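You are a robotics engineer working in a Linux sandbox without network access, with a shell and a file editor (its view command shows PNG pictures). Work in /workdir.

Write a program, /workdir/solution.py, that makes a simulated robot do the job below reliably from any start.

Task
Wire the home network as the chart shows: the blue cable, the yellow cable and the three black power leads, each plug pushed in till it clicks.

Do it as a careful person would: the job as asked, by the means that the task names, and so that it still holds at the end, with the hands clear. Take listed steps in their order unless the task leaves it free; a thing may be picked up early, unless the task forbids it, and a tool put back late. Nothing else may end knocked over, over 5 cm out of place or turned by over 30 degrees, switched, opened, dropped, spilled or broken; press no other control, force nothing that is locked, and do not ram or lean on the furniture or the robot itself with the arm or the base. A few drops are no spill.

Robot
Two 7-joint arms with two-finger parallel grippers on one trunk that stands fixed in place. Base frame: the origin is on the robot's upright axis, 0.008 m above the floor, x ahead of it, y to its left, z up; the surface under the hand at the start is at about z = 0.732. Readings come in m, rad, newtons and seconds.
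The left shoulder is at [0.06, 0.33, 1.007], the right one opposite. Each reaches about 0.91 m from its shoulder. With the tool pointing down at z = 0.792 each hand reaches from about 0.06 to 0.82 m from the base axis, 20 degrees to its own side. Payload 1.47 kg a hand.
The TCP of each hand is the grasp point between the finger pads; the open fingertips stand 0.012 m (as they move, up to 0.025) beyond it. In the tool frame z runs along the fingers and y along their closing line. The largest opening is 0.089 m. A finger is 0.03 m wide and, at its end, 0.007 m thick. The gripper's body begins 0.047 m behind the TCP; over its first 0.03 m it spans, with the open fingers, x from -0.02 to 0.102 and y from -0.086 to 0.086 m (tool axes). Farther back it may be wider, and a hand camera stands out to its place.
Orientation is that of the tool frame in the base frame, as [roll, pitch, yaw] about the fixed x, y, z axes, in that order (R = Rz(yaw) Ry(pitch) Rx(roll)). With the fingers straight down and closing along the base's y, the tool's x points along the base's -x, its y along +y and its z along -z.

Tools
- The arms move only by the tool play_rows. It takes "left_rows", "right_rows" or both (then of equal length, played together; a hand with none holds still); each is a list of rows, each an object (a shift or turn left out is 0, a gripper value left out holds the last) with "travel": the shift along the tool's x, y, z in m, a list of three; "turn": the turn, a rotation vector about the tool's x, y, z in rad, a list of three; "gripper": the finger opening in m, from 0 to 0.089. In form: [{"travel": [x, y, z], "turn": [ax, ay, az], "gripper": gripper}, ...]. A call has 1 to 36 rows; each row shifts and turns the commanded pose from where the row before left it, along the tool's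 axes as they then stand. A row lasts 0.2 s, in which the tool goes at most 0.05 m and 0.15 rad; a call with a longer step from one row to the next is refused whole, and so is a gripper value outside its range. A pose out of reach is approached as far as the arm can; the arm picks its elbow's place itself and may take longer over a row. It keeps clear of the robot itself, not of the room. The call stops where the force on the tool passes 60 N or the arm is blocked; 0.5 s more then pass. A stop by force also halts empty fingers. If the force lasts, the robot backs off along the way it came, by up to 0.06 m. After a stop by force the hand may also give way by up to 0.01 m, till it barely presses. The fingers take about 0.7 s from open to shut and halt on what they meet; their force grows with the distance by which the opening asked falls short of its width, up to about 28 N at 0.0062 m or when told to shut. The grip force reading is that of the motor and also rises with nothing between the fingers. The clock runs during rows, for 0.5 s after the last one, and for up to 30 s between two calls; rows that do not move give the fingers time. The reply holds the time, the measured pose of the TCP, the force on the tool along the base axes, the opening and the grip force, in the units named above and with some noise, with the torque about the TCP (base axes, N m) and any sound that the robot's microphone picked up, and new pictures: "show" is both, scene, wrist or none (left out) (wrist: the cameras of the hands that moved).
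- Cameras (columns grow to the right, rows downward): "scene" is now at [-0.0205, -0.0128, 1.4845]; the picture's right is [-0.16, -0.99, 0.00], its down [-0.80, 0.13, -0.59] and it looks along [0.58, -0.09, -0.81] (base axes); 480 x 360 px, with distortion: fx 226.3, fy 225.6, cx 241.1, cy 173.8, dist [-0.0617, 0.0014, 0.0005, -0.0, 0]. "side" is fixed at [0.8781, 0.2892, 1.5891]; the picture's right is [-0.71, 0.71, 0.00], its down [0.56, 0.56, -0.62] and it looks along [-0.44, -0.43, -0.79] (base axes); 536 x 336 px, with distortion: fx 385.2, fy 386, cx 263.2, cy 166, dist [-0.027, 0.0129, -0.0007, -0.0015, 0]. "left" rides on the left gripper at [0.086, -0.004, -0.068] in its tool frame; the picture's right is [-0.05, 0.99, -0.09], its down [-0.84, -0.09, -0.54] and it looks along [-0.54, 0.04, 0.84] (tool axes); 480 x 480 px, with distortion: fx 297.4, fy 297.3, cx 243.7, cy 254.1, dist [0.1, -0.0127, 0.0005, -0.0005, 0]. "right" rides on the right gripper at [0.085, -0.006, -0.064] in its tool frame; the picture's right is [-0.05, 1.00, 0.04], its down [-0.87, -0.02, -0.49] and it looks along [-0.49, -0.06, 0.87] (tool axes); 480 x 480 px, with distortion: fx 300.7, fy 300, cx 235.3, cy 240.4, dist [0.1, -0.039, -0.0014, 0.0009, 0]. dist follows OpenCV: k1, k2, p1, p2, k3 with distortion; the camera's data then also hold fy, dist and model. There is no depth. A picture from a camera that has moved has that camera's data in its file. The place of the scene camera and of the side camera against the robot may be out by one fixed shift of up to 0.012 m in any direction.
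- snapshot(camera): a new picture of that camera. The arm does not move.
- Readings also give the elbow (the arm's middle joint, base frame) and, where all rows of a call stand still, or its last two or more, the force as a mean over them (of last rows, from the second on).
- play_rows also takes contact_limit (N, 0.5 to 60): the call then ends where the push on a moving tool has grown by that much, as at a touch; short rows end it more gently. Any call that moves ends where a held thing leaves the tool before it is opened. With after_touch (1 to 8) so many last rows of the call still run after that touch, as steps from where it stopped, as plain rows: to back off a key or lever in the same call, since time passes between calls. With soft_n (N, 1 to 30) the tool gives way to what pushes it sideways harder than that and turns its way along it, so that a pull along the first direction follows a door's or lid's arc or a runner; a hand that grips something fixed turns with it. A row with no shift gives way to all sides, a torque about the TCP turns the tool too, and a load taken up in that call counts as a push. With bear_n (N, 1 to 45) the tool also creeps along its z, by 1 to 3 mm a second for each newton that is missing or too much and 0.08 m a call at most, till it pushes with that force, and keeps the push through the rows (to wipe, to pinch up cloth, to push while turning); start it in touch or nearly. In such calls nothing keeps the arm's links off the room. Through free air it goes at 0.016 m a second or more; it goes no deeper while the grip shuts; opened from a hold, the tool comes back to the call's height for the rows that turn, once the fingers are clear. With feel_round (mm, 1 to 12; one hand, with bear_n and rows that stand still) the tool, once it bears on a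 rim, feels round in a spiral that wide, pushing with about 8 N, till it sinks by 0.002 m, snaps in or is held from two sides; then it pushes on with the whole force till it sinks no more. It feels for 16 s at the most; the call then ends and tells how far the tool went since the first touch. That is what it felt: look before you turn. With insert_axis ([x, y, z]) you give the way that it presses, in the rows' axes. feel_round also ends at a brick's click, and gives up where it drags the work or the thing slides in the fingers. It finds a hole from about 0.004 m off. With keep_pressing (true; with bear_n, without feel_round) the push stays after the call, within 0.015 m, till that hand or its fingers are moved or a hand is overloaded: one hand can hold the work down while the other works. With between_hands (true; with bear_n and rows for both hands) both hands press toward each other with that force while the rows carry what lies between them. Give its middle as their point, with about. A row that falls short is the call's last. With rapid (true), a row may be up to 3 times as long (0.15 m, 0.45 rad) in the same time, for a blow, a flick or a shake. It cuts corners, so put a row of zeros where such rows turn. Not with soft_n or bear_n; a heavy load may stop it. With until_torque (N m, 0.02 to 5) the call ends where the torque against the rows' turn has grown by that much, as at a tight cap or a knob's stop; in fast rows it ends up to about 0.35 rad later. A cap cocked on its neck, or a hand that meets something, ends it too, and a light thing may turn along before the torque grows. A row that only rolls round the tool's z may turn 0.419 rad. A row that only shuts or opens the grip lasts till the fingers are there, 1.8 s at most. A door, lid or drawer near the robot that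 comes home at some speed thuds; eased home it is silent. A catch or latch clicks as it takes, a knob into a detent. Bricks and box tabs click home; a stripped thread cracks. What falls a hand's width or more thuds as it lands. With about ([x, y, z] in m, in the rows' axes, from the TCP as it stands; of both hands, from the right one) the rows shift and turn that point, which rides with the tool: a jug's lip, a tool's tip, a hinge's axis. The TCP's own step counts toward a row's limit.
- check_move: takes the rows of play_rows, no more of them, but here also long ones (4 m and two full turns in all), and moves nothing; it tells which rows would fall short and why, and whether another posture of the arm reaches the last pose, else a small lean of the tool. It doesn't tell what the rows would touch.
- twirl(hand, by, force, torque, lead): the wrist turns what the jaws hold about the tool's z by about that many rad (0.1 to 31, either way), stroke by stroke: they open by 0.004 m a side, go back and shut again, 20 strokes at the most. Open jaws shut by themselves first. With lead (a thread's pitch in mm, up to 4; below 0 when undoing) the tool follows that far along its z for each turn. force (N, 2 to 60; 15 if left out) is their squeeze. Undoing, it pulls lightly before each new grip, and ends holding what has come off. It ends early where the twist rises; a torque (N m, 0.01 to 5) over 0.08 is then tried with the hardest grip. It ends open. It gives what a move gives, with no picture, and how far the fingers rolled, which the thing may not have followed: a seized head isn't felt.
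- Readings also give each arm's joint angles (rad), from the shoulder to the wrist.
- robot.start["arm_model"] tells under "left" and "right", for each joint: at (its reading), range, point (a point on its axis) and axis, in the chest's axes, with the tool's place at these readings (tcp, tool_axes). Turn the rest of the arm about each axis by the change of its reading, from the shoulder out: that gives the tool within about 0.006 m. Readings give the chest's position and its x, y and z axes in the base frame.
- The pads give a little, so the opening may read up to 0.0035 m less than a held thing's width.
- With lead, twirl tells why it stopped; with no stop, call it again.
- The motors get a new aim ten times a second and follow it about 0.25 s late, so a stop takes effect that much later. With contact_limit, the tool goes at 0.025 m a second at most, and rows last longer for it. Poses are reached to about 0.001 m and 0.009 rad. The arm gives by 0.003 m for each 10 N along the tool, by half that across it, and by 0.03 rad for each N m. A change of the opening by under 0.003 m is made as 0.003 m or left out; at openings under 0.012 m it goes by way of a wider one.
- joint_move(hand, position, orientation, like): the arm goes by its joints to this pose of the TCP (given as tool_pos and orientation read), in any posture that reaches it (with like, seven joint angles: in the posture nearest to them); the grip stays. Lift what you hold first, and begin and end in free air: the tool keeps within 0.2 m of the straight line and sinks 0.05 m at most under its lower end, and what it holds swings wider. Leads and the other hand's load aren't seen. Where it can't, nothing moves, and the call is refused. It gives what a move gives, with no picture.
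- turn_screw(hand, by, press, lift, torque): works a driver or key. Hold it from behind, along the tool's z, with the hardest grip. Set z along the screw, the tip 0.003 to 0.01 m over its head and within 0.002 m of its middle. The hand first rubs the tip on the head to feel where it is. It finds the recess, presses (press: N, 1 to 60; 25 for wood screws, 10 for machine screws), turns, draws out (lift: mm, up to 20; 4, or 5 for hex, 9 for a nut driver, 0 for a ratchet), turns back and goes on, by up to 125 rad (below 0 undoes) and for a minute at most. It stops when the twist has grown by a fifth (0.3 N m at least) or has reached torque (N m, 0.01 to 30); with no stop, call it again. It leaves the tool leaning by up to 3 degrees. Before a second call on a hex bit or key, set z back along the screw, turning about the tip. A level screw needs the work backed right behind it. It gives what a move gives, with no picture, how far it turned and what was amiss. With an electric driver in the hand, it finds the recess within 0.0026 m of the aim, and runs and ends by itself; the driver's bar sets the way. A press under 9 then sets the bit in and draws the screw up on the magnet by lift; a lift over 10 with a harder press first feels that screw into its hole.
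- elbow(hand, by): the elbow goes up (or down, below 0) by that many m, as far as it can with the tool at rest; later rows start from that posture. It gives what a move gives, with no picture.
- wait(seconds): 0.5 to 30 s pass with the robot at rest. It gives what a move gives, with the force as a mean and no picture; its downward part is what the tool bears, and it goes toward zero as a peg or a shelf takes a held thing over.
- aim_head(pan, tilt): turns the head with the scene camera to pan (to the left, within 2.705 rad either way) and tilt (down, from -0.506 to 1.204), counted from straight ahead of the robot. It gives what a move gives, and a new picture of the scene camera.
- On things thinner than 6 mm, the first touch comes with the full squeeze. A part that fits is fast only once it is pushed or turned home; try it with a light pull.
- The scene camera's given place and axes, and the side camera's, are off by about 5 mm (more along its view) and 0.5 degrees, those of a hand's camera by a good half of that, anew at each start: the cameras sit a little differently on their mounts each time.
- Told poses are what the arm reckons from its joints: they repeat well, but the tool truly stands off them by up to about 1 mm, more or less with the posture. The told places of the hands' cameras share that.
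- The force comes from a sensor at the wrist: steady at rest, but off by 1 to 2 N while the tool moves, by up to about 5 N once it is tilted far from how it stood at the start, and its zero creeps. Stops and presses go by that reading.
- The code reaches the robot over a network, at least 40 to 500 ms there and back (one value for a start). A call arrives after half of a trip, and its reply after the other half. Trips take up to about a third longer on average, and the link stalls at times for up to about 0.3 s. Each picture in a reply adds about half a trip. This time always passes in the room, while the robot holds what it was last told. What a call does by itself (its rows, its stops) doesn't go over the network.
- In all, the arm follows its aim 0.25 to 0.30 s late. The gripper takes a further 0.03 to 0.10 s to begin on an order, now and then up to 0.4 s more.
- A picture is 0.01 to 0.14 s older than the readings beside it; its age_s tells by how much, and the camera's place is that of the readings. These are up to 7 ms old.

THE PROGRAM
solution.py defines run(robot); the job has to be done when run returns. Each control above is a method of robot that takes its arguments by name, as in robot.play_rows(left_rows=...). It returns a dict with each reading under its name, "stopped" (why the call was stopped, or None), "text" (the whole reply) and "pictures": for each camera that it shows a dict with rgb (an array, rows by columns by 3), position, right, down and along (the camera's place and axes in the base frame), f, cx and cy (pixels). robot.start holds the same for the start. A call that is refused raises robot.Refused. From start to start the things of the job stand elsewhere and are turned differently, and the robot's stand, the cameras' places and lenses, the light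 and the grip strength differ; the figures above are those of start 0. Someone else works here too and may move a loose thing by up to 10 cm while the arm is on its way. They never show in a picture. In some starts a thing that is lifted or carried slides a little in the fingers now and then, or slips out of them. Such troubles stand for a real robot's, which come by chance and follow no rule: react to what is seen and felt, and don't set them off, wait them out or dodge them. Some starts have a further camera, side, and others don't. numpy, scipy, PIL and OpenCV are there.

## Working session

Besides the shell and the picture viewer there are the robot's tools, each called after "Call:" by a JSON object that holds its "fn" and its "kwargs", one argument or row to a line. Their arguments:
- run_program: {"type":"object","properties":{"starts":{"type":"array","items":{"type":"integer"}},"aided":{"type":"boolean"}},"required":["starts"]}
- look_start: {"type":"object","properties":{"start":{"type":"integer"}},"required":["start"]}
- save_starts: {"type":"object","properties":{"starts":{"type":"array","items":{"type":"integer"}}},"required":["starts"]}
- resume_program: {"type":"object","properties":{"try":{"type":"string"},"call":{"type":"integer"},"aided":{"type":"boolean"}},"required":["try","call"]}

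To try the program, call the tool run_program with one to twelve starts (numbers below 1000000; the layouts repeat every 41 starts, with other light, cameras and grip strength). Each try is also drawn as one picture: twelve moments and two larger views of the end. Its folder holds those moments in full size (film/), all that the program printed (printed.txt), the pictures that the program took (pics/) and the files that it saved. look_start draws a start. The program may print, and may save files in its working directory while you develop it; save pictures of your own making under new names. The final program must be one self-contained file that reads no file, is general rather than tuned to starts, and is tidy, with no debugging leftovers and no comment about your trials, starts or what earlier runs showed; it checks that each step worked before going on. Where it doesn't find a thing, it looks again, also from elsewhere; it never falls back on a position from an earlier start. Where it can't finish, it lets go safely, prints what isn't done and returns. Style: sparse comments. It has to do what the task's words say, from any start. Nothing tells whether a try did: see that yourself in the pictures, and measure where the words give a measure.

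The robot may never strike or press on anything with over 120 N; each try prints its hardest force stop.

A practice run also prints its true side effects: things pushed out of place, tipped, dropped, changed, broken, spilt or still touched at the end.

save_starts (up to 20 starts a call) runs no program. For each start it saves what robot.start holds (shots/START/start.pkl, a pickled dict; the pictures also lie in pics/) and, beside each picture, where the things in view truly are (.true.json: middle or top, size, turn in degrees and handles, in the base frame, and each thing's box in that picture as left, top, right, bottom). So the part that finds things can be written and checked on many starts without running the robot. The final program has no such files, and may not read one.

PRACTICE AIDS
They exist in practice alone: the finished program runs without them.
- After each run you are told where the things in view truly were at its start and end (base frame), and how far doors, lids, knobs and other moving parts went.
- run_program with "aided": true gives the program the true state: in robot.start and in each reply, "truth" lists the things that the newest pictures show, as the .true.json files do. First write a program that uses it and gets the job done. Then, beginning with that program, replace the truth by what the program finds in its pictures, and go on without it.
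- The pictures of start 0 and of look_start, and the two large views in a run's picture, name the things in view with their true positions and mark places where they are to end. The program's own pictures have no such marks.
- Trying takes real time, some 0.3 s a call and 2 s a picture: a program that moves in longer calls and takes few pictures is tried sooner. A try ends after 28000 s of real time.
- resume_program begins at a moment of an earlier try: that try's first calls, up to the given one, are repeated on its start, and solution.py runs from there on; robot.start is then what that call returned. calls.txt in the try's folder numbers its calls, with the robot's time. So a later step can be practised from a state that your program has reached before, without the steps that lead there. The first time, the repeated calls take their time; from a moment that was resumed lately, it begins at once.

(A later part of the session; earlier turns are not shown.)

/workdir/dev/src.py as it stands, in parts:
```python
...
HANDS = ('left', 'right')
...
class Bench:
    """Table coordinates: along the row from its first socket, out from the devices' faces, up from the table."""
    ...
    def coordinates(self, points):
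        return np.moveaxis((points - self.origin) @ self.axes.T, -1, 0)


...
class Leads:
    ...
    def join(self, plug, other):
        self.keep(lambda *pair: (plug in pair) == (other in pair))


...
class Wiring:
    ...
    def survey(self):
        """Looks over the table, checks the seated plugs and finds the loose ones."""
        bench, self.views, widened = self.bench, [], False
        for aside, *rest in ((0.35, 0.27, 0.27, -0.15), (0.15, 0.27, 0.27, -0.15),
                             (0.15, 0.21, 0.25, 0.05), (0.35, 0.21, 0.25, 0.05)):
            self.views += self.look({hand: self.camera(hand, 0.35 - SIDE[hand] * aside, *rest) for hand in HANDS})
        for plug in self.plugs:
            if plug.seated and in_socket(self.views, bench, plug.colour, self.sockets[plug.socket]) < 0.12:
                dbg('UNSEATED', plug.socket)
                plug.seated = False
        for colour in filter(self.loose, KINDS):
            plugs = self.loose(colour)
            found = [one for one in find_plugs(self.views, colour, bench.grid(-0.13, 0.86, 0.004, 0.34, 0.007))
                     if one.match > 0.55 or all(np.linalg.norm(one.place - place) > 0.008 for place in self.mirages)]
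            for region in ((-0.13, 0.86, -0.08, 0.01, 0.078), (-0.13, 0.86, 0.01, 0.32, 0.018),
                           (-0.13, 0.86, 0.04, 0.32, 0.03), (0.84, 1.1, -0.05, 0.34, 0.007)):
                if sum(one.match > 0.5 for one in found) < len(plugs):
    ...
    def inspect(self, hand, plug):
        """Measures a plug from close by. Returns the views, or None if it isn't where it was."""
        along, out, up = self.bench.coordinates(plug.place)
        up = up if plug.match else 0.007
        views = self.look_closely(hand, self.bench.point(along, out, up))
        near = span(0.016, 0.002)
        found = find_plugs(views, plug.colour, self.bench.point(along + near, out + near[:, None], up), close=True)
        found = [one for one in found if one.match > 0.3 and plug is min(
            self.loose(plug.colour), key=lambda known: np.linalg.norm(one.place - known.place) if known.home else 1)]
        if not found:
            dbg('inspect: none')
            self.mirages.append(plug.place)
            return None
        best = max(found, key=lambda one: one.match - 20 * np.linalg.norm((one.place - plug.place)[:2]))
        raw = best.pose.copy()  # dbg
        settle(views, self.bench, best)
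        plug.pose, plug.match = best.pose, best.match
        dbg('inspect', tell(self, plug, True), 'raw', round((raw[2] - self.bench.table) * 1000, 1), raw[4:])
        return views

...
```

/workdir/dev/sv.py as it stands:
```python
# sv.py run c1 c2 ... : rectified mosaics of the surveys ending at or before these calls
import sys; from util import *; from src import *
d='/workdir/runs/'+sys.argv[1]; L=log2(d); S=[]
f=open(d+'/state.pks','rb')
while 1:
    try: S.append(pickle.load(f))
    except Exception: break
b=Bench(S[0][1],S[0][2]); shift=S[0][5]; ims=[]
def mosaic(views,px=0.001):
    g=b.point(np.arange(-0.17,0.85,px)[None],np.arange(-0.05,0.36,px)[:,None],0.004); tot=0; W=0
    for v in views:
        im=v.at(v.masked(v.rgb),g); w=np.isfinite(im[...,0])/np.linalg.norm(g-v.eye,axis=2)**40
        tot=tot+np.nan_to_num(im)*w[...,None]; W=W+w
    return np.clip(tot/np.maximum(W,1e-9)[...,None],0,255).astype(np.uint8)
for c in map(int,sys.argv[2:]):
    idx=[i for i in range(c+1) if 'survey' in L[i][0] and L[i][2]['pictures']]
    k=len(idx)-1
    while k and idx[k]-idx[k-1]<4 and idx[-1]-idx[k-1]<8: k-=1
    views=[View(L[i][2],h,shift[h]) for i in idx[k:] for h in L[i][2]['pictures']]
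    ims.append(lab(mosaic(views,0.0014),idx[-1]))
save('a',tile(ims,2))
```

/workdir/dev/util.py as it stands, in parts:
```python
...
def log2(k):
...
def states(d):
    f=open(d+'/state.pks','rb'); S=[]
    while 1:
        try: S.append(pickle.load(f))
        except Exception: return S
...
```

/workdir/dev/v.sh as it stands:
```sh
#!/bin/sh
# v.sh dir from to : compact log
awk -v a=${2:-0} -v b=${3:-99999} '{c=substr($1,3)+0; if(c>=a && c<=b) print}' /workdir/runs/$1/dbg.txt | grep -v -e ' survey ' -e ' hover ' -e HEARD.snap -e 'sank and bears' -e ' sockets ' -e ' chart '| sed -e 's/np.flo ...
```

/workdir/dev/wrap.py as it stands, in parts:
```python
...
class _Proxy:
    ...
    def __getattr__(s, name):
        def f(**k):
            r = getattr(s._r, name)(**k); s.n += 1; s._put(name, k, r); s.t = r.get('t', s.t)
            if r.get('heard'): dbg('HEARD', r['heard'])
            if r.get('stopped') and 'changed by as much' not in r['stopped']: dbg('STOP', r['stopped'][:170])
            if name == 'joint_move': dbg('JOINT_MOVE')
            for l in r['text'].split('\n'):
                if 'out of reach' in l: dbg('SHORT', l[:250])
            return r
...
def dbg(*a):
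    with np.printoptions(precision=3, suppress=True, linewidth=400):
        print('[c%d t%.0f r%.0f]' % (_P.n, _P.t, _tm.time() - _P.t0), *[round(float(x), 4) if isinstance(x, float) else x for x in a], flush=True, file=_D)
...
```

```bash
cd /workdir/dev; cat > w.sh <<'E'
#!/bin/sh
# w.sh dir from to : one line per step
awk -v a=${2:-0} -v b=${3:-99999} '{c=substr($1,3)+0; if(c>=a && c<=b) print}' /workdir/runs/$1/dbg.txt | python3 -c "
import sys,re
o=''
for l in sys.stdin:
    m=re.match(r'\[c(\d+) t(\d+) r\d+\] (\S+) ?(.*)',l.strip())
    if not m: continue
    c,t,k,r=m.groups(); w=r.split()
    if k in('FETCH','SHIFT'): o+='\nc%s %s %s %s->%s'%(c,k[0],w[0][0],w[1]+')',w[4])
    elif k=='grasp': o+=' g%s/%s'%(w[-5],w[-3].lstrip('0'))
    elif k=='inspect' and 'ERR' in r: o+=' '+r[r.index('ERR'):r.index(')')]
    elif k=='inspect:': o+=' NONE'
    elif k=='pick' and (float(w[1])>.003 or abs(float(w[3]))>.003): o+=' short%s spare%s'%(w[1],w[3])
    elif k=='width' and not -.0009<float(w[0])<.0013: o+=' width'+w[0]
    elif k=='push': o+=' p%s:%s'%(w[0],w[2])
    elif k=='FEEL': o+=' F:'+w[1]
    elif k=='SEATED': o+=' OK'
    elif k=='lay': o+=' lay(%d,%d,%d c%.2f)'%(float(w[1])*1e3,float(w[2])*1e3,float(w[3])*57.3,float(w[5]))
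    elif k=='tow' and w[0]=='cord': o+=' tow%s/%s'%(w[3],w[5])
    elif k=='pinch': o+=' pinch'+w[0]
    elif k=='PAIRS': o+=' PAIRS'+w[-1]
    elif k=='HEARD' and 'snap' not in r: o+=' <'+r[:12]+'>'
    elif k=='STOP' and 'sank' not in r and 'snap' not in r: o+=' STOP:'+r[9:50]
    elif k in('SNAG','LOST','MOVED','MIX','UNSEATED','shove','JOINT_MOVE','SHORT','CRASH','haul','ROLLED'): o+=' '+k
print(o)
"
E
chmod +x w.sh; ./w.sh 013_start6; ./w.sh 013_start10; ./w.sh 013_start0
```

```text
 JOINT_MOVE JOINT_MOVE MIX MIX MIX MIX MIX MIX
c26 F r a5(559,71,5,-92)->6 g0/.002 lay(580,110,-88 c0.00) JOINT_MOVE
c45 F r a5(581,112,7,-84)->6 g1/.000 p14:8.2 OK
c66 F l a0(61,21,7,72)->8 tow0.3642/0.577 pinch0.002 JOINT_MOVE
c87 F l a0(62,21,7,68)->8 tow0.1813/0.1972 pinch0.0032 MIX
c108 F l a0(114,104,7,8)->8 g0/.009 tow0.079/0.079 pinch0.0024
c128 F l a2(68,177,7,106)->5 g1/.014 short0.0111 spare-1.0000
c140 F l a2(67,176,7,106)->5 g1/.013 short0.0083 spare-1.0000
c153 F l a2(67,176,7,106)->5 g1/.000 tow0.0471/0.0471 pinch0.0028
c173 F l a0(178,188,7,20)->8 g1/.000 PAIRS1 lay(-50,170,92 c0.00)
c217 S l a4(72,116,7,83)->0 g0/.029 lay(25,170,84 c0.01)
c236 F l a0(-72,177,7,110)->5 g1/.000 p14:7.3 p28:8.7 OK
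c257 F l a2(101,222,7,91)->8 g1/.000 p14:8.1 OK
c277 F l a4(22,169,7,80)->0 g1/.000 p14:4.3 p28:8.4 p46:14.6 F:14.4 p28:14.4 p46:14.5 F:14.6 p28:14.6 p46:14.7 F:14.3 p28:14.3 p46:14.4 lay(-5,80,2 c0.00) JOINT_MOVE
c319 F l a4(-1,88,7,35)->0 g1/.000 p14:7.1 p28:8.6 OK
c340 F l l6(63,214,7,50)->1 g1/.001 p14:11.2 OK
c360 F l l7(355,290,7,-107)->2 g1/.013 p14:6.3 p28:11.0 OK
c381 F r a1(616,35,7,-99)->1.3 ERR 0.6 -0.5 0.5 179 t90 g0/.000 lay(610,80,-98 c0.00)
c400 F r a1(609,81,7,-107)->1.2 ERR 0.7 -0.2 0.5 179 t90 g1/.000 p14:6.9 p28:8.4 OK
c421 F r a3(426,204,7,-84)->7 g1/.001 p14:5.0 p28:8.7 p46:14.7 F:14.5 p28:14.5 p46:14.5 F:5.7 OK
c452 F r u9(571,233,7,-88)->10 g1/.000 p14:9.5 OK SHORT SHORT
c476 F l u8(128,250,7,91)->4 g1/.000 p14:7.3 p28:11.5 OK
 JOINT_MOVE JOINT_MOVE MIX MIX MIX MIX MIX MIX
c26 S r l7(453,159,5,-78)->2 g0/.001 lay(460,220,-78 c0.00)
c44 F r a3(538,276,7,-56)->6 g1/.000 p14:9.2 OK
c64 F l a2(136,11,7,82)->8 tow0.1027/1.11 shove
c76 F l a2(202,31,7,59)->8 SHORT SHORT g0/.050 tow0.079/0.079 SHORT SHORT pinch0.0032 MIX
c100 F l a2(210,100,7,14)->8 SHORT SHORT g0/.000 tow0.0471/0.1012 pinch0.0023 MIX
c122 F l a2(159,175,7,-11)->8 g0/.008 PAIRS1 lay(220,150,90 c0.00)
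c150 F l a2(207,153,7,108)->5 g1/.001 p14:8.8 OK
c170 F r a0(111,161,7,44)->8 SHORT SHORT SHORT SHORT ERR -8.8 -1.3 -1.8 25 t92 g1/.071 tow0.0551/0.0579 pinch0.0004
c193 F l a0(110,165,7,48)->8 g0/.000 lay(265,170,50 c0.00)
c212 F r a0(260,174,7,41)->8 g1/.000 short0.0007 spare0.0044
c226 F l a0(260,174,7,37)->8 g0/.001 short0.0005 spare0.0047
c240 F l a0(260,174,7,41)->8 g0/.000 tow0.1304/0.1304 short0.0003 spare0.0047
c258 F l a4(32,105,7,63)->0 g1/.000 p14:8.7 OK
c278 F l l6(-23,252,7,112)->1 g1/.006 p14:0.1 F:11.7 OK
c301 S l a0(194,118,7,26)->8 ERR -2.0 0.9 -2.8 -1 t89 g0/.001 lay(175,220,22 c0.00)
c320 F l l7(421,177,7,-108)->2 SHORT SHORT g0/.003 lay(385,210,-108 c0.00)
c341 F l l7(386,209,7,-101)->2 g1/.002 p14:0.2 F:10.7 OK
c364 F r a1(608,185,7,-75)->7 g1/.000 p14:9.6 OK
c384 F r a5(638,88,7,-86)->9 g1/.000 p14:10.0 OK
c404 F r u9(694,275,7,-52)->10 g1/.000 p14:1.4 F:5.7 p28:7.9 p46:11.9 OK
c429 F l u8(142,282,7,89)->4 g1/.000 p14:12.6 OK
c449 F r a0(98,213,7,116)->8 SHORT SHORT SHORT SHORT ERR -2.2 0.7 -0.0 6 t80 g0/.013 lay(130,250,109 c0.00)
c472 F r a0(124,251,7,134)->8 SHORT SHORT g1/.006 p14:7.4 OK
 JOINT_MOVE JOINT_MOVE MIX MIX MIX MIX MIX MIX
c26 S r l7(462,151,6,-88)->2 g0/.089 tow0.1586/0.1586 pinch0.0044
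c45 F r a3(499,106,7,-80)->6 g1/.000 p14:5.3 p28:10.1 OK
c66 F r a2(167,123,7,73)->8 g0/.004 lay(175,80,68 c0.00)
c85 F r a2(174,82,7,69)->8 g1/.000 p14:4.4 p28:9.7 OK
c106 F l a4(52,76,7,54)->5 g0/.000 lay(100,190,50 c0.00)
c125 F l a4(94,192,7,54)->5 g1/.000 p14:6.3 p28:8.4 p46:11.7 OK
c147 F l a0(-64,207,7,95)->0 g1/.000 p14:4.1 p28:8.9 OK
c168 F l l6(-69,259,7,88)->1 g1/.009 p14:7.1 p28:12.3 OK UNSEATED haul
c190 F l l6(60,13,43,0)->1 NONE haul
c198 F l l6(60,13,43,0)->1 NONE
c205 F r l7(345,203,7,-69)->2 g0/.070 tow0.143/0.143 pinch0.0044 haul
c227 F r l7(345,202,6,-68)->136.2 NONE haul
c236 F r l7(345,202,6,-68)->136.2 NONE
c245 F r a1(585,80,7,-103)->7 g1/.000 p14:4.5 p28:8.9 OK
c267 F r a5(764,109,7,-76)->9 g1/.000 p14:3.4 p28:8.7 OK
c289 F r u9(680,246,7,-103)->10 g1/.000 p14:5.6 p28:11.1 OK
c311 F l u8(139,294,7,99)->4 g1/.000 p14:7.3 p28:12.7 OK
c331 F l l6(214,251,7,-80)->1 g1/.002 SNAG SNAG lay(115,80,-5 c0.00)
c352 F l l6(173,98,7,-28)->1 g1/.015 SNAG SNAG lay(115,80,-5 c0.00)
c374 F l l6(139,83,7,-16)->1 g1/.010 SNAG SNAG lay(-35,90,-5 c0.00) SHORT
c395 F r l7(217,1,18,-84)->18.2 NONE
c403 F r l7(217,1,18,-84)->18.0 NONE
c411 F l l7(-28,102,30,13)->-14.2 NONE
c419 F l l6(-31,88,7,13)->1 g1/.002 SNAG SNAG lay(115,80,-5 c0.00)
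c441 F l l6(115,81,7,1)->1 g1/.003 SNAG SNAG lay(-50,80,-5 c0.00)
c461 F l l6(-40,81,7,9)->1 g1/.003 SNAG SNAG lay(115,80,-5 c0.00)
c483 F l l6(114,80,7,1)->1 g1/.000 SNAG SNAG lay(-35,90,-5 c0.00)
c503 S l l7(-30,103,30,13)->-15.2 NONE
c511 F l l6(-32,90,7,9)->1 g1/.009 SNAG SNAG lay(115,80,-5 c0.00) haul
c533 F r l7(217,1,18,-84)->74.4 NONE
c541 S l l6(114,82,7,1)->1 g0/.002 lay(-20,110,-2 c0.00) haul
c561 F r l7(218,1,18,-84)->18.3 NONE
c569 F l l6(-18,106,7,16)->1 g0/.003 lay(40,150,12 c0.00)
c589 F l l6(91,123,7,-24)->1 g0/.016 lay(145,100,-30 c0.00)
c608 F l l6(146,100,7,-16)->1 g1/.020 SNAG SNAG lay(-35,90,-5 c0.00) <thud>
c628 F l l6(-9,95,7,54)->1 g1/.000 SNAG SNAG lay(100,80,-5 c0.00)
c649 F l l6(102,79,7,1)->1 g1/.009 SNAG SNAG lay(145,80,-5 c0.00) haul
c671 F r l7(218,1,18,-84)->84.2 NONE
c679 S l l6(144,79,7,-5)->1 g0/.007 lay(-5,130,-11 c0.00) <thud> haul
c699 F r l7(217,1,18,-84)->18.0 NONE
c707 F l l6(11,91,7,31)->1 g1/.080 tow0.0505/0.0607 pinch0.0
c725 F l l6(24,96,7,28)->1 g1/.036 short0.0076 spare-1.0000
c738 F l l6(22,94,7,35)->1 g0/.016 tow0.072/0.072 pinch0.0044
c758 F l l6(10,91,7,35)->1 g1/.072 tow0.056/0.056 pinch0.0
c775 F l l6(13,94,7,39)->1 g0/.003 width0.003 lay(-20,130,29 c0.00)
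```

```bash
cd /workdir/dev && sed -i "s/w\[1\]+')',w\[4\])/w[1]+')'+('!' if 'ERR' in r else ''),w[w.index('socket')+1])/" w.sh; ./w.sh 013_start3; ./w.sh 013_start14; ./w.sh 013_start25
```

```text
 JOINT_MOVE JOINT_MOVE MIX MIX MIX MIX MIX MIX
c26 F r a3(543,18,6,-82)->6 tow0.3074/0.4543 pinch0.003 MIX MIX JOINT_MOVE
c47 F r a3(474,58,7,-45)->6 g1/.002 p14:9.0 OK
c67 F l a2(147,106,7,48)->8 g0/.000 lay(130,160,90 c0.00) JOINT_MOVE
c123 F l a2(116,142,7,-19)!->8 ERR 0.7 0.1 -0.2 -89 t84 g0/.037 lay(145,90,90 c0.00) JOINT_MOVE
c177 F l a2(138,88,7,29)->5 g1/.000 p14:6.6 p28:14.4 p46:14.4 F:14.4 p28:14.3 p46:14.3 F:14.6 p28:14.6 p46:14.6 F:14.4 p28:14.4 p46:14.4 lay(355,80,0 c0.01) MIX JOINT_MOVE
c220 F r a2(353,89,7,-45)!->5 ERR 0.9 -0.0 -0.5 -19 t85 g0/.014 short0.0032 spare-0.0002 lay(400,180,-42 c0.00)
c240 F r a2(401,178,7,-52)->5 g1/.004 p14:9.6 OK MIX haul
c261 F l a4(13,-84,77,-82)!->8 NONE JOINT_MOVE haul
c270 F l a4(13,-84,77,-82)!->8 NONE JOINT_MOVE
c280 F l a0(-16,-83,77,97)!->0 ERR 224.9 -233.7 21.5 -25 t89 g0/.315 tow0.047/1.047 MOVED
c290 S l a4(13,-84,77,-82)!->8 NONE
c298 S l a4(14,-83,77,-82)!->8 ERR 192.4 -209.3 29.5 126 t89 tow0.0465/1.0465 shove MIX
c311 F l l6(117,281,7,108)->1 g1/.000 p14:12.2 OK MIX JOINT_MOVE haul
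c332 F l a0(-15,-83,77,97)!->0 NONE
c341 F l a0(-16,-82,77,97)!->0 ERR 223.1 -235.6 18.8 -26 t89 g0/.327 tow0.0471/1.0471 MOVED
c350 F r l7(388,239,7,-97)->2 g0/.129 tow0.087/0.0922 pinch0.0044
c371 S l a4(183,139,7,-67)!->8 ERR -11.4 3.1 10.8 14 t90 g0/.233 tow0.1725/0.1725 pinch0.003 <thud, thud> JOINT_MOVE
c393 F r l7(421,107,7,-82)->2 g1/.000 p14:12.0 OK
c414 F r a1(714,50,7,-60)->9 g1/.000 PAIRS1 lay(745,150,-89 c0.00)
c443 F r a5(710,117,7,-52)->9 g0/.000 lay(715,200,-53 c0.00) JOINT_MOVE
c464 F r a5(714,200,7,-52)->9 g0/.000 lay(715,150,-52 c0.00) JOINT_MOVE
c485 F r a5(714,150,7,-49)->9 g0/.000 lay(715,100,-51 c0.00) JOINT_MOVE
c506 F r a5(714,99,7,-49)->9 g0/.000 lay(760,100,-20 c0.00) JOINT_MOVE
c527 F r a5(761,100,7,-30)->9 g1/.000 p14:10.2 OK JOINT_MOVE
c549 F r a1(787,174,7,-60)->7 g1/.000 p14:9.4 OK haul
c570 F r u9(524,236,7,-131)!->10 NONE JOINT_MOVE haul
c580 F r u9(524,236,7,-131)!->10 NONE haul
c589 F l u8(-13,221,7,119)!->4 NONE JOINT_MOVE haul
c598 F l u8(-13,221,7,119)!->4 NONE JOINT_MOVE
c608 F r a4(230,201,7,74)->8 g1/.000 tow0.0471/0.0471 pinch0.003 JOINT_MOVE
c630 F r a4(264,254,7,48)->8 g1/.000 p14:10.3 OK JOINT_MOVE
 JOINT_MOVE JOINT_MOVE MIX MIX MIX MIX MIX MIX
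c26 F r a3(540,159,6,-111)->6 g1/.000 p14:4.7 p28:7.5 p46:15.7 OK
c47 F r a0(131,23,7,83)->8 SHORT SHORT SHORT SHORT tow0.2681/0.2681 pinch0.0027 <thud, thud, > MIX JOINT_MOVE
c73 F l a2(61,30,7,68)->5 g0/.000 width0.0013 lay(130,110,63 c0.00) MIX
c93 S r a0(256,67,7,23)->0 g0/.016 lay(100,160,19 c0.00)
c113 F l a2(87,105,7,83)->5 g1/.000 PAIRS1 p14:7.0 p28:8.5 OK
c145 F r a4(262,234,7,105)!->8 NONE
c154 F l a0(87,149,7,45)->8 g0/.000 PAIRS1 lay(70,200,85 c0.00)
c180 F r a0(67,198,7,101)->8 g1/.000 p14:4.3 p28:8.3 OK JOINT_MOVE JOINT_MOVE
c204 F l a4(182,212,7,83)->0 g1/.000 p14:4.9 p28:9.3 OK haul
c226 F l l6(-11,87,7,83)!->1 NONE haul
c234 F l l6(-11,87,7,83)!->1 NONE haul
c242 F r l7(404,220,7,-115)!->2 NONE haul
c251 F r l7(404,220,7,-115)!->2 NONE
c260 F r a5(633,23,7,-93)->7 tow0.0469/1.0469 shove
c273 F r a5(562,34,7,-108)->7 g0/.000 lay(565,80,-112 c0.00)
c293 F r a5(569,80,7,-119)->7 g1/.000 p14:7.6 OK
c314 F r a1(628,158,7,-59)!->9 ERR -0.4 0.5 -0.1 30 t90 g1/.000 p14:5.0 p28:9.1 OK JOINT_MOVE
c337 F r u9(625,219,7,-89)->10 g1/.000 p14:11.2 OK
c358 F l u8(138,246,7,90)->4 g1/.000 p14:12.1 OK haul
c378 F l l6(-11,87,7,83)!->1 NONE haul
c386 F l l6(-11,87,7,83)!->1 NONE haul
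c394 F r l7(404,220,7,-115)!->2 NONE haul
c403 F r l7(404,220,7,-115)!->2 NONE haul
c412 F l l6(-11,87,7,83)!->1 NONE haul
c420 F r l7(404,220,7,-115)!->2 NONE haul
c429 F l l6(-11,87,7,83)!->1 NONE haul
c437 F l l6(-11,87,7,83)!->1 NONE haul
c445 F r l7(404,220,7,-115)!->2 NONE haul
c454 F r l7(404,220,7,-115)!->2 NONE haul
c463 F l l6(-11,87,7,83)!->1 NONE haul
c471 F l l6(-11,87,7,83)!->1 NONE haul
c479 F r l7(404,220,7,-115)!->2 NONE haul
c488 F r l7(404,220,7,-115)!->2 NONE haul
c497 F l l6(-11,87,7,83)!->1 NONE haul
c505 F r l7(404,220,7,-115)!->2 NONE haul
c514 F l l6(-11,87,7,83)!->1 NONE haul
c522 F l l6(-11,87,7,83)!->1 NONE haul
c530 F r l7(404,220,7,-115)!->2 NONE haul
c539 F r l7(404,220,7,-115)!->2 NONE haul
c548 F l l6(-11,87,7,83)!->1 NONE haul
c556 F l l6(-11,87,7,83)!->1 NONE haul
c564 F r l7(404,220,7,-115)!->2 NONE haul
c573 F r l7(404,220,7,-115)!->2 NONE haul
c582 F l l6(-11,87,7,83)!->1 NONE haul
c590 F r l7(404,220,7,-115)!->2 NONE haul
c599 F l l6(-11,87,7,83)!->1 NONE haul
c607 F l l6(-11,87,7,83)!->1 NONE haul
c615 F r l7(404,220,7,-115)!->2 NONE haul
c624 F r l7(404,220,7,-115)!->2 NONE
 JOINT_MOVE JOINT_MOVE MIX MIX MIX MIX MIX MIX
c26 F r a1(491,89,5,-95)->6 g1/.000 p14:4.6 p28:7.9 p46:15.2 OK
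c47 F l a0(135,134,7,144)->8 g0/.003 lay(85,160,110 c0.00)
c66 F l a2(51,40,7,73)->5 g0/.000 lay(85,110,73 c0.00)
c85 F l a2(82,111,7,65)->5 g1/.000 p14:4.3 p28:8.9 OK
c106 F l a0(83,160,7,114)->8 g0/.000 lay(130,260,110 c0.00)
c125 F l a0(118,263,7,133)->8 g1/.000 p14:4.2 p28:8.6 OK
c146 S l u8(21,176,7,24)->4 g0/.005 lay(85,150,26 c0.00)
c165 F l a4(-2,132,7,148)->0 g1/.003 p14:3.2 p28:7.1 p46:15.3 F:15.4 p28:15.4 p46:15.4 F:14.2 p28:14.2 p46:14.8 F:14.2 p28:14.1 p46:14.8 lay(-35,80,2 c0.00)
c206 F l a4(-33,89,7,24)->0 g1/.003 p14:5.1 p28:7.3 p46:15.7 F:14.0 p28:14.0 p46:14.9 F:15.4 p28:15.4 p46:15.5 F:15.4 p28:15.4 p46:15.4 lay(10,80,1 c0.00)
c247 F l a4(9,92,7,5)->0 g1/.001 p14:5.4 p28:9.2 OK
c268 S l u8(84,150,7,-5)->4 g0/.000 lay(160,80,-2 c0.00)
c287 F l l6(28,258,7,121)->1 g1/.003 p14:6.1 p28:10.6 OK
c308 S l u8(123,72,7,-43)->4 g0/.000 lay(25,130,-40 c0.00) JOINT_MOVE
c328 F r l7(205,277,7,-58)->2 g1/.026 p14:0.6 F:5.9 p28:7.0 p46:18.1 OK
c353 F r a5(584,14,7,-88)->7 tow0.2025/0.2325 pinch0.0029
c372 F r a5(585,14,7,-91)->7 tow0.2392/0.2392 pinch0.0024 STOP:n row 4 (right hand): the force on the to <pop> UNSEATED
c397 F l a2(-16,-83,77,99)!->5 ERR 108.0 17.2 27.8 108 t91 tow0.0471/1.0471 shove haul
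c409 F l a2(-17,-93,71,108)!->5 NONE
c416 F r a3(633,145,7,-46)!->9 ERR 1.3 -14.5 4.6 -111 t92 g0/.061 tow0.0457/0.0457 pinch0.0019 MIX
c435 F r a3(640,152,7,-58)!->9 ERR 0.3 0.4 -0.4 125 t90 g1/.000 lay(685,170,-56 c0.00)
c456 F r a3(686,170,7,-61)!->9 ERR 0.2 -0.7 2.1 -161 t90 g1/.002 lay(700,210,-72 c0.00) STOP:n row 3 (right hand): the held thing left SNAG
c477 F r u9(508,199,7,-73)->10 g1/.000 p14:7.4 p28:12.5 OK
c498 F r a3(698,208,7,-80)!->9 ERR -1.0 0.9 -0.4 -75 t80 g0/.000 lay(745,240,-74 c0.00)
c518 F r a3(741,242,18,-80)!->9 ERR -0.4 0.6 -1.4 -89 t86 g1/.000 lay(745,200,-76 c0.00)
c538 F l a5(-16,-84,77,95)!->9 ERR 115.8 11.0 17.5 90 t92 g0/.223 MOVED
c548 F r a5(685,293,18,178)!->9 ERR -0.0 -0.1 -0.4 -178 t90 g0/.001 lay(640,260,110 c0.00) JOINT_MOVE
c568 F r a5(640,263,7,114)!->9 ERR -0.1 -0.4 -1.4 92 t85 g0/.000 lay(595,240,110 c0.00)
c587 F l u8(133,151,7,46)->4 g0/.007 short0.0040 spare0.0002 lay(205,160,46 c0.01)
c606 F l u8(200,155,7,39)->4 g1/.000 p14:7.3 p28:11.6 OK
c627 F r a2(720,150,7,-50)!->5 ERR 0.3 -0.5 -0.4 89 t83 g1/.000 p14:5.3 p28:8.2 OK
c648 F r a3(699,205,7,-99)!->7 ERR 0.4 0.5 -0.4 -172 t90 g1/.000 p14:5.1 p28:7.8 p46:15.1 F:14.9 p28:14.9 p46:15.0 F:14.3 p28:14.3 p46:14.8 F:15.4 p28:15.4 p46:15.4 lay(505,100,1 c0.00)
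c689 F r a3(505,110,7,-1)!->7 ERR 0.0 0.7 -1.4 -90 t84 g1/.000 p14:4.0 p28:8.8 OK
```

```bash
cd /workdir/dev && sh v.sh 013_start14 47 73; python3 - <<'E'
from util import *; from src import *
np.set_printoptions(precision=3,suppress=True,linewidth=200)
d='/workdir/runs/013_start14';L=log2(d); S=states(d); b=Bench(S[0][1],S[0][2])
for i in range(56,68):
    e=L[i]; r=e[2]
    print(i,e[0][-18:],e[1],round(r['t'],1),*[ (np.array(b.coordinates(np.array(r[h+'_tool_pos']))),r[h+'_grip_width'],r[h+'_contact_force']) for h in HANDS if h+'_rows' in e[3]],r.get('heard'),(r['stopped'] or '')[:30])
E
python3 sv.py 013_start14 47 73
```

```text
[c47 t120] FETCH right a0(131,23,7,83 m0.84) socket 8 tries 1 
[c50 t128] SHORT right : row 3 (row 3: the arm is stretched; short by 0.003 m and 0.0 rad)
[c51 t129] SHORT right : row 1 (row 1: the arm is stretched; short by 0.018 m and 0.0 rad)
[c53 t130] SHORT right : row 1 (row 1: the arm is stretched; short by 0.015 m and 0.07 rad)
[c54 t131] SHORT right : row 1 (row 1: the arm is stretched; short by 0.014 m and 0.07 rad)
[c55 t131] inspect a0(130,21,6,79 m0.83 e -0.1 -0.8 -0.1 -1 t90) raw 4.0 [ 0.015 -0.09 ]
[c55 t131] tow cord 41 leash 0.2681 cost 0.2681 [0.382 0.116 0.002]
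[c55 t131] tow to [0.218 0.104 0.003] 0.4126 0.2887 -0.4 0.1451
[c58 t138] cord [0.382 0.116 0.002] 4.4606 0.9694
[c63 t150] pinch 0.0027 0.0006 [-0.2, 0.1, 0.4]
[c68 t167] HEARD thud, thud, thud
[c71 t173] MIX ['a0(-16,-85,77,98 m0.51 ERR 112.5 -81.6 71.9 28 t90)', 'a4(279,233,7,64 m0.75)']
[c73 t182] JOINT_MOVE
[c73 t182] FETCH left a2(61,30,7,68 m0.78) socket 5 tries 1 
56 /look_closely/look play_rows 134.8 (array([0.449, 0.116, 0.121]), 0.0889, [-0.3, 0.4, 0.3]) None 
57 /look_closely/look play_rows 136.7 (array([0.308, 0.116, 0.12 ]), 0.0889, [-0.5, 0.2, 0.2]) None 
58 /look_closely/look play_rows 138.5 (array([0.379, 0.028, 0.109]), 0.0889, [-0.3, 0.5, 0.3]) None 
59 fetch/tow/drag play_rows 143.5 (array([0.382, 0.116, 0.065]), 0.0179, [0.4, 0.4, 0.5]) None 
60 h/tow/drag/guarded play_rows 146.0 (array([0.382, 0.116, 0.029]), 0.0179, [-0.2, 0.5, 0.5]) None 
61 h/tow/drag/guarded play_rows 147.9 (array([0.382, 0.117, 0.025]), 0.0179, [-0.3, -0.1, 0.7]) None stopped in row 6 (right hand):
62 fetch/tow/drag play_rows 148.8 (array([0.382, 0.116, 0.025]), 0.0179, [-0.3, 0.0, 0.4]) None 
63 etch/tow/drag/grip play_rows 150.1 (array([0.382, 0.116, 0.025]), 0.0027, [-0.2, 0.1, 0.4]) None 
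64 h/tow/drag/guarded play_rows 158.5 (array([0.414, 0.288, 0.04 ]), 0.0027, [3.0, 0.9, 0.5]) None 
65 h/tow/drag/guarded play_rows 159.6 (array([0.413, 0.288, 0.031]), 0.0027, [0.6, 0.3, 0.5]) None 
66 etch/tow/drag/grip play_rows 160.7 (array([0.413, 0.288, 0.031]), 0.0239, [0.0, 0.2, 0.6]) None 
67 /tow/drag/withdraw play_rows 162.3 (array([0.413, 0.288, 0.115]), 0.0239, [0.1, 0.4, -0.1]) None 
```

View /workdir/v/a.png

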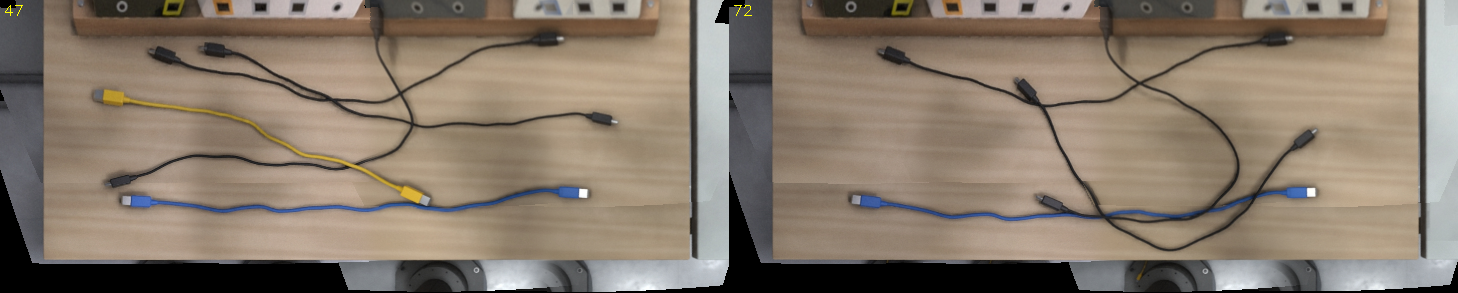

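```bash
cd /workdir/runs; for d in 008_start12 009_start12; do echo == $d; awk '/^def run\(/,0' $d/solution.py | head -52 | grep -v '^\s*$' | cut -c1-190 | sed -n '8,48p'; done; for d in 008_* 009_*; do echo $d; grep -v '^\s*$' $d/printed.txt | cut -c1-150 | head -7; done
```

```text
== 008_start12
    tz=np.median([t['foot_top_z'][0] for t in T])
    def go(l,r,**k):
        w={h:x for h,x in zip(HANDS,(l,r)) if x is not None}
        st=A.move(w,look=True,**k); dbg(st,[(A.stance(h)-w[h][-1])*1000 for h in w if w[h]],[A.reading[h+'_contact_force'] for h in w])
    go([stance(np.array([.36,.22,1.04]),0,.1)],[stance(np.array([.36,-.28,1.04]),0,.1)])
    row,s=find_row([A.view(h) for h in HANDS]); row[0]-=(tz+.044-row[2]); row[2]=tz+.044
    at=lambda d,s,z: placed(np.array([[-d,-s,z-.044]]),row[None])[0,0]
    def cam(h,d,s,z,tilt,yaw=0): return stance(at(d,s,z),row[3]+yaw,tilt,of=eye[h])
    S=np.zeros((13,3))
    for devs,order in (((0,2),1),((1,3),-1)):
        V={h:[] for h in HANDS}
        for d,z,t in ((.10,.19,.2),(.17,.115,.7))[::order]:
            go(*[[cam(h,d,-SOCKET_Y[SOCKET_DEVICE==k].mean(),z,t)] for h,k in zip(HANDS,devs)])
            for h in HANDS: V[h].append(A.view(h))
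        for h,k in zip(HANDS,devs):
            S[SOCKET_DEVICE==k],m=find_sockets(V[h],row,k); dbg(m)
    k=np.polyfit(S[:,1],S[:,0],1);yaw=-np.arctan(k[0]);row=np.r_[np.polyval(k,S[0,1]),S[0,1],tz+.044,yaw]
    for a in (-np.diff(S@heading(yaw+np.pi/2)),S[:,0]-np.polyval(k,S[:,1]),S[:,2]-tz): dbg(np.round(a*1000,1))
    n=heading(yaw)
    go([cam('left',.2,.25,.25,.5),cam('left',.16,.34,.27,1.0)],[cam('right',.33,.72,.36,.05)])
    t=min(T[4::2],key=lambda t:(row[:3]-t['centre'])@n); c=np.array(t['centre']); d=(row[:3]-c)@n; dbg('plug',c,d)
    def now():
        t=min([t for t in A.reading['truth'] if 'power plug' in t['name']],key=lambda t:np.linalg.norm(t['centre']-A.stance('left')[:3]));dbg('   now',t['centre'],t['yaw'],t['tilt'],t['foot_
    py=np.radians(t['yaw']);q=c+n*(d-max(d,.019+.022*abs(np.sin(py-yaw))))
    go([stance(q+UP*.13-.05*n,py),stance(q+UP*.038,py)],[stance(c+heading(yaw-np.pi/2)*.27-n*.09+UP*.12,yaw+.8,.9,of=eye['right'])],grip={'left':(0,.034)})
    go([stance(q+UP*.022,py)],None,step=.001,contact_limit=2);now();dbg('tip',A.stance('left')[2]-tz-tip_reach(.034))
    s=A.stance('left');s[2]+=.0007;go([s],None)
    A.call('play_rows',left_rows=[{'gripper':.02}],show='wrist');dbg(A.opening('left'),A.reading['left_contact_force']);now()
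    s=A.stance('left');s[:3]-=n*.07;s[2]+=.003
    go([s],None,step=.01);t=now()
    A.call('play_rows',left_rows=[{'gripper':.034}])
    s=A.stance('left');s[2]+=.03;go([s],None);t=now()
    py=np.radians(t['yaw']+90);a=heading(py);c=np.array(t['centre']);c[2]=tz+.006;tilt=.2
    g=stance(np.r_[(c-a*.005)[:2],tz+.0015+.014*np.sin(tilt)],py,tilt,of=(0,0,.0248))
    go([g+[0,0,.04,0,0,0]],[],grip={'left':(0,.024)})
    go([g],None,step=.005,contact_limit=5)
    A.call('play_rows',left_rows=[{'gripper':0}],show='wrist');dbg(A.opening('left'));now()
    p,R=tool_pose(A.reading,'left');off=R.T@(c+a*.023-p);off[1]=0
    pre=lambda d,z=0:stance(S[0]-n*d+UP*z,yaw,tilt,of=off)
    go([g+[0,0,.04,0,0,0],pre(.06),pre(.005)],None,step=.02);now()
    def rep(tag):
== 009_start12
    tz=np.median([t['foot_top_z'][0] for t in T])
    def go(l,r,**k):
        w={h:x for h,x in zip(HANDS,(l,r)) if x is not None}
        st=A.move(w,look=True,**k); dbg(st,[(A.stance(h)-w[h][-1])*1000 for h in w if w[h]],[A.reading[h+'_contact_force'] for h in w])
    go([stance(np.array([.36,.22,1.04]),0,.1)],[stance(np.array([.36,-.28,1.04]),0,.1)])
    row,s=find_row([A.view(h) for h in HANDS]); row[0]-=(tz+.044-row[2]); row[2]=tz+.044
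    at=lambda d,s,z: placed(np.array([[-d,-s,z-.044]]),row[None])[0,0]
    def cam(h,d,s,z,tilt,yaw=0): return stance(at(d,s,z),row[3]+yaw,tilt,of=eye[h])
    S=np.zeros((13,3))
    for devs,order in (((0,2),1),((1,3),-1)):
        V={h:[] for h in HANDS}
        for d,z,t in ((.10,.19,.2),(.17,.115,.7))[::order]:
            go(*[[cam(h,d,-SOCKET_Y[SOCKET_DEVICE==k].mean(),z,t)] for h,k in zip(HANDS,devs)])
            for h in HANDS: V[h].append(A.view(h))
        for h,k in zip(HANDS,devs):
            S[SOCKET_DEVICE==k],m=find_sockets(V[h],row,k); dbg(m)
    k=np.polyfit(S[:,1],S[:,0],1);yaw=-np.arctan(k[0]);row=np.r_[np.polyval(k,S[0,1]),S[0,1],tz+.044,yaw]
    n=heading(yaw)
    for t0 in T:
        c=np.array(t0['centre']); d=(row[:3]-c)@n
        if d>.026: continue
        a=heading(np.radians(t0['yaw']+90)); h='left' if a[1]>0 else 'right'; o=HANDS[h=='left']
        e=-SIDE[h]*heading(yaw+np.pi/2)
        def g2(w,wo=None,**k):
            ww={h:w}
            if wo is not None: ww[o]=wo
            st=A.move(ww,look=wo is not None,**k); dbg((st or '')[:90],np.round((A.stance(h)-w[-1])*1000,1),A.reading[h+'_contact_force'])
        def now():
            t=min([t for t in A.reading['truth'] if t['name']==t0['name']],key=lambda t:np.linalg.norm(t['centre']-c))
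            dbg('   now s,d,ang',(t['centre']-c)@e,(row[:3]-t['centre'])@n,np.degrees(np.arctan2(-heading(np.radians(t['yaw']+90))@n,-heading(np.radians(t['yaw']+90))@e)),t['tilt'],t['foot_t
        tilt=.08
        g2([stance(c-n*.06+UP*.13,yaw,tilt)],[stance(c+e*.25-n*.2+UP*.22,yaw+SIDE[h]*.7,.5,of=eye[o])],grip={h:(0,0.)})
        t=now();c=np.array(t['centre']);a=heading(np.radians(t['yaw']+90))
        tip=c+a*.023;tip+=n*((row[:3]-tip)@n);tip[2]=tz+.0015+.014*np.sin(tilt)
        P=lambda s,d,z=0:stance(tip+e*(s-.007)-n*(d+.015)+UP*z,yaw,tilt,of=(0,0,.0243))
        g2([P(-.008,.012,.03)]);g2([P(-.008,.008)],step=.005,contact_limit=4)
        g2([P(-.008,-.003)],[],step=.001,contact_limit=2)
        d0=(P(0,0)-A.stance(h))[:3]@n;dbg('plank',d0);d0+=.001
        g2([P(-.006,d0),P(.002,d0)],[],step=.003,contact_limit=8);now()
        for k in (1,2,3,4):
            g2([P(.002+.01*k,d0+.009*k)],[],step=.004,contact_limit=8);now()
008_start12
real time 141
008_start26
real time 71
008_start3
real time 75
009_start12
real time 88
009_start13
real time 80
009_start14
real time 100
009_start25
real time 46
009_start26
real time 76
009_start37
real time 43
```

```bash
cd /workdir/runs; ls 009_start12; for d in 009_*; do echo $d; cat $d/dbg.txt 2>/dev/null| grep -e 'now s' -e plank | python3 -c "
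import sys,re
o=[]
for l in sys.stdin:
    n=re.findall(r'-?\d+\.?\d*(?:e-?\d+)?',l.replace('float64',''))
    o.append('plank%.1f'%(float(n[0])*1e3) if 'plank' in l else '(%d,%d,%d)'%(float(n[0])*1e3,float(n[1])*1e3,float(n[2])))
print(' '.join(o))"; done; for d in 008_*; do echo $d; grep -A7 plug $d/dbg.txt | cut -c1-200 | head -8; done
```

```text
calls.txt
dbg.txt
film
film.png
log.pks
pics
printed.txt
solution.py
009_start12
(6000,15000,16) plank9000.0 (10000,22000,31) (11000,24000,36) (12000,25000,44) (13000,27000,50) (14000,29000,56) (15000,31000,60) (16000,33000,62) (17000,36000,65) plank20000.0 (21000,44000,71) (22000,46000,73) (23000,48000,76) (24000,49000,80) (25000,51000,84) (26000,53000,86) (27000,56000,88)
009_start13
(6000,17000,18) plank9000.0 (10000,26000,27) (11000,28000,31) (12000,30000,34) (13000,32000,37) (14000,34000,38) (15000,35000,43) (16000,38000,46) (17000,41000,48) plank20000.0 (21000,50000,58) (22000,51000,61) (23000,53000,67) (24000,55000,71) (25000,57000,76) (26000,59000,78) (27000,61000,80)
009_start14
(6000,16000,17) plank9000.0 (10000,24000,26) (11000,26000,32) (12000,28000,37) (13000,30000,42) (14000,32000,48) (15000,34000,51) (16000,37000,53) (17000,39000,55) plank20000.0 (21000,46000,69) (22000,48000,76) (23000,50000,82) (24000,52000,89) (25000,54000,94) (26000,56000,98) (27000,58000,100)
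009_start25
(6000,15000,17) plank9000.0 (10000,24000,27) (11000,26000,31) (12000,28000,36) (13000,30000,38) (14000,32000,39) (15000,33000,44) (16000,36000,46)
009_start26
(6000,16000,17) plank9000.0 (10000,23000,25) (11000,25000,29) (12000,27000,33) (13000,28000,36) (14000,30000,38) (15000,32000,40) (16000,34000,42) (17000,38000,46) plank20000.0 (21000,47000,55) (22000,49000,58) (23000,51000,62) (24000,53000,66) (25000,54000,70) (26000,56000,73) (27000,59000,76)
009_start37
(6000,15000,17) plank9000.0 (10000,21000,26) (11000,23000,31) (12000,25000,33) (13000,26000,35) (14000,28000,38) (15000,30000,40) (16000,32000,43)
008_start12
[c6 t16 r17] plug [0.42  0.275 0.753] 0.12030849817162936
[c7 t19 r20] None [array([-0.8   , -0.2   , -1.1   , -0.0031, -3.    , -5.5926]), array([ 0.9276, -0.851 , -2.1242, -4.3559, -4.9994,  0.9962])] [[-0.1, 0.1, 0.0], [-0.1, 0.6, -0.4]]
[c8 t22 r24] stopped in row 12 (left hand): the force on the tool changed by as much as was asked; the commanded pose now lies on the row's line, as far along as the tool got [array([ 0.1   , -0.2   ,
[c8 t22 r24]    now [0.42, 0.274, 0.753] 19.0 90 [0.747, 0.759]
[c8 t22 r24] tip 0.009705263157894689
[c9 t23 r26] None [array([ 0.3   ,  0.1   ,  0.4   , -0.0072, -2.    , -0.    ])] [[-0.2, 0.3, -0.2]]
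[c10 t25 r28] 0.0196 [-1.6, -0.8, 7.9]
[c10 t25 r28]    now [0.421, 0.277, 0.752] 20.0 90 [0.746, 0.758]
008_start26
[c6 t16 r16] plug [0.677 0.139 0.736] 0.009884143490828508
[c7 t19 r19] None [array([ 0.9096, -0.1201, -0.4   ,  1.6458,  5.0001, -5.5926]), array([ 0.7273,  0.7783,  1.197 , -2.8335, -0.9924,  3.4808])] [[0.0, -0.2, 0.5], [0.1, -0.1, 0.5]]
[c8 t22 r23] stopped in row 12 (left hand): the force on the tool passed its limit at 195 N (the readings are from after the stop); the commanded pose is now the measured one [array([ 1.2096, -3.7201,
[c8 t22 r23]    now [0.68, 0.142, 0.736] -1.0 90 [0.73, 0.742]
[c8 t22 r23] tip 0.016805263157894795
[c9 t23 r24] None [array([ 1.1   ,  0.6   ,  0.8   , -2.0184,  4.    , -2.    ])] [[0.3, -0.3, 0.7]]
[c10 t25 r25] 0.0195 [0.2, -0.3, 0.5]
[c10 t25 r25]    now [0.68, 0.142, 0.736] -1.0 90 [0.73, 0.742]
008_start3
[c6 t16 r17] plug [0.519 0.232 0.755] 0.01704238924751363
[c7 t20 r20] None [array([ 0.304 , -0.3717,  0.1   , -2.2173, -2.    , -1.5927]), array([-1.3314, -0.215 , -2.9538,  2.5603, -6.9999, -0.3716])] [[-0.1, -0.4, 0.1], [-0.1, -0.4, 0.2]]
[c8 t23 r24] stopped in row 13 (left hand): the force on the tool changed by as much as was asked; the commanded pose now lies on the row's line, as far along as the tool got [array([ 0.404 , -0.5717,
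[c8 t23 r24]    now [0.52, 0.233, 0.755] 1.0 90 [0.749, 0.761]
[c8 t23 r24] tip 0.01070526315789469
[c9 t24 r26] None [array([ 0.    ,  0.    ,  0.3   , -0.0044,  0.    ,  2.1853])] [[-0.1, 0.0, 0.2]]
[c10 t26 r29] 0.0204 [-0.7, -0.8, 5.3]
[c10 t26 r29]    now [0.52, 0.234, 0.755] -1.0 90 [0.749, 0.761]
```

```bash
cd /workdir/runs; for d in 009_*; do cat $d/dbg.txt 2>/dev/null| grep -e 'now s' -e plank | python3 -c "
import sys,re
o=[]
for l in sys.stdin:
    n=re.findall(r'-?\d+\.?\d*(?:e-?\d+)?',l.replace('float64',''))[3:]
    o.append('plank%.1f'%(float(n[0])*1e3) if 'plank' in l else '(%d,%d,%d)'%(float(n[0])*1e3,float(n[1])*1e3,float(n[2])))
print(' '.join(o))"; done; for d in 008_*; do echo $d; grep -A11 plug $d/dbg.txt | grep now | cut -c1-200 | head -5; done; cd ../dev; python3 sv.py 013_start3 26 47 67 177 371 393; cp ../v/a.png ../v/b.png
```

```text
(0,9,-25) plank5.7 (0,9,-24) (0,8,-19) (1,8,-18) (1,8,-18) (1,8,-17) (0,8,-17) (0,8,-17) (34,54,-7) plank-1.3 (0,54,-7) (0,54,-7) (0,55,-4) (-2,62,0) (-1,73,4) (-1,74,5) (-1,74,5)
(0,12,-17) plank-1.4 (0,12,-19) (3,11,-24) (5,10,-24) (5,10,-24) (5,10,-24) (5,10,-24) (5,10,-24) (0,24,-40) plank-1.7 (4,21,-43) (8,18,-46) (11,15,-46) (11,15,-45) (11,15,-45) (11,15,-45) (11,15,-45)
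(0,7,-3) plank-1.4 (0,7,-6) (11,10,3) (20,13,13) (30,19,17) (29,23,12) (17,18,-1) (17,18,-1) (0,21,-19) plank8.0 (0,21,-19) (9,22,-27) (11,23,-27) (11,23,-27) (11,23,-27) (11,23,-27) (11,23,-27)
(0,11,-11) plank-2.2 (0,11,-18) (5,13,-30) (13,16,-27) (13,16,-27) (13,16,-27) (13,16,-27) (13,16,-27)
(0,9,0) plank4.5 (1,9,0) (11,12,9) (20,17,18) (11,15,-7) (11,15,-7) (11,15,-7) (11,15,-7) (-4,14,-3) plank-2.9 (0,14,-3) (10,19,2) (20,23,13) (30,26,27) (37,32,35) (35,33,28) (35,33,28)
(0,6,-10) plank9.1 (0,6,-10) (0,6,-10) (0,6,-10) (0,6,-10) (0,6,-10) (0,6,-10) (0,6,-10)
008_start12
[c8 t22 r24] stopped in row 12 (left hand): the force on the tool changed by as much as was asked; the commanded pose now lies on the row's line, as far along as the tool got [array([ 0.1   , -0.2   ,
[c8 t22 r24]    now [0.42, 0.274, 0.753] 19.0 90 [0.747, 0.759]
[c10 t25 r28]    now [0.421, 0.277, 0.752] 20.0 90 [0.746, 0.758]
[c11 t27 r34]    now [0.387, 0.275, 0.753] 22.0 90 [0.747, 0.759]
[c13 t30 r36]    now [0.387, 0.275, 0.753] 22.0 90 [0.747, 0.759]
008_start26
[c8 t22 r23] stopped in row 12 (left hand): the force on the tool passed its limit at 195 N (the readings are from after the stop); the commanded pose is now the measured one [array([ 1.2096, -3.7201,
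[c8 t22 r23]    now [0.68, 0.142, 0.736] -1.0 90 [0.73, 0.742]
[c10 t25 r25]    now [0.68, 0.142, 0.736] -1.0 90 [0.73, 0.742]
[c11 t27 r27]    now [0.68, 0.142, 0.736] -1.0 90 [0.73, 0.742]
[c13 t29 r29]    now [0.68, 0.142, 0.736] -1.0 90 [0.73, 0.742]
008_start3
[c8 t23 r24] stopped in row 13 (left hand): the force on the tool changed by as much as was asked; the commanded pose now lies on the row's line, as far along as the tool got [array([ 0.404 , -0.5717,
[c8 t23 r24]    now [0.52, 0.233, 0.755] 1.0 90 [0.749, 0.761]
[c10 t26 r29]    now [0.52, 0.234, 0.755] -1.0 90 [0.749, 0.761]
[c11 t29 r32]    now [0.516, 0.236, 0.755] -2.0 90 [0.749, 0.761]
[c13 t31 r34]    now [0.516, 0.236, 0.755] -2.0 90 [0.749, 0.761]
```

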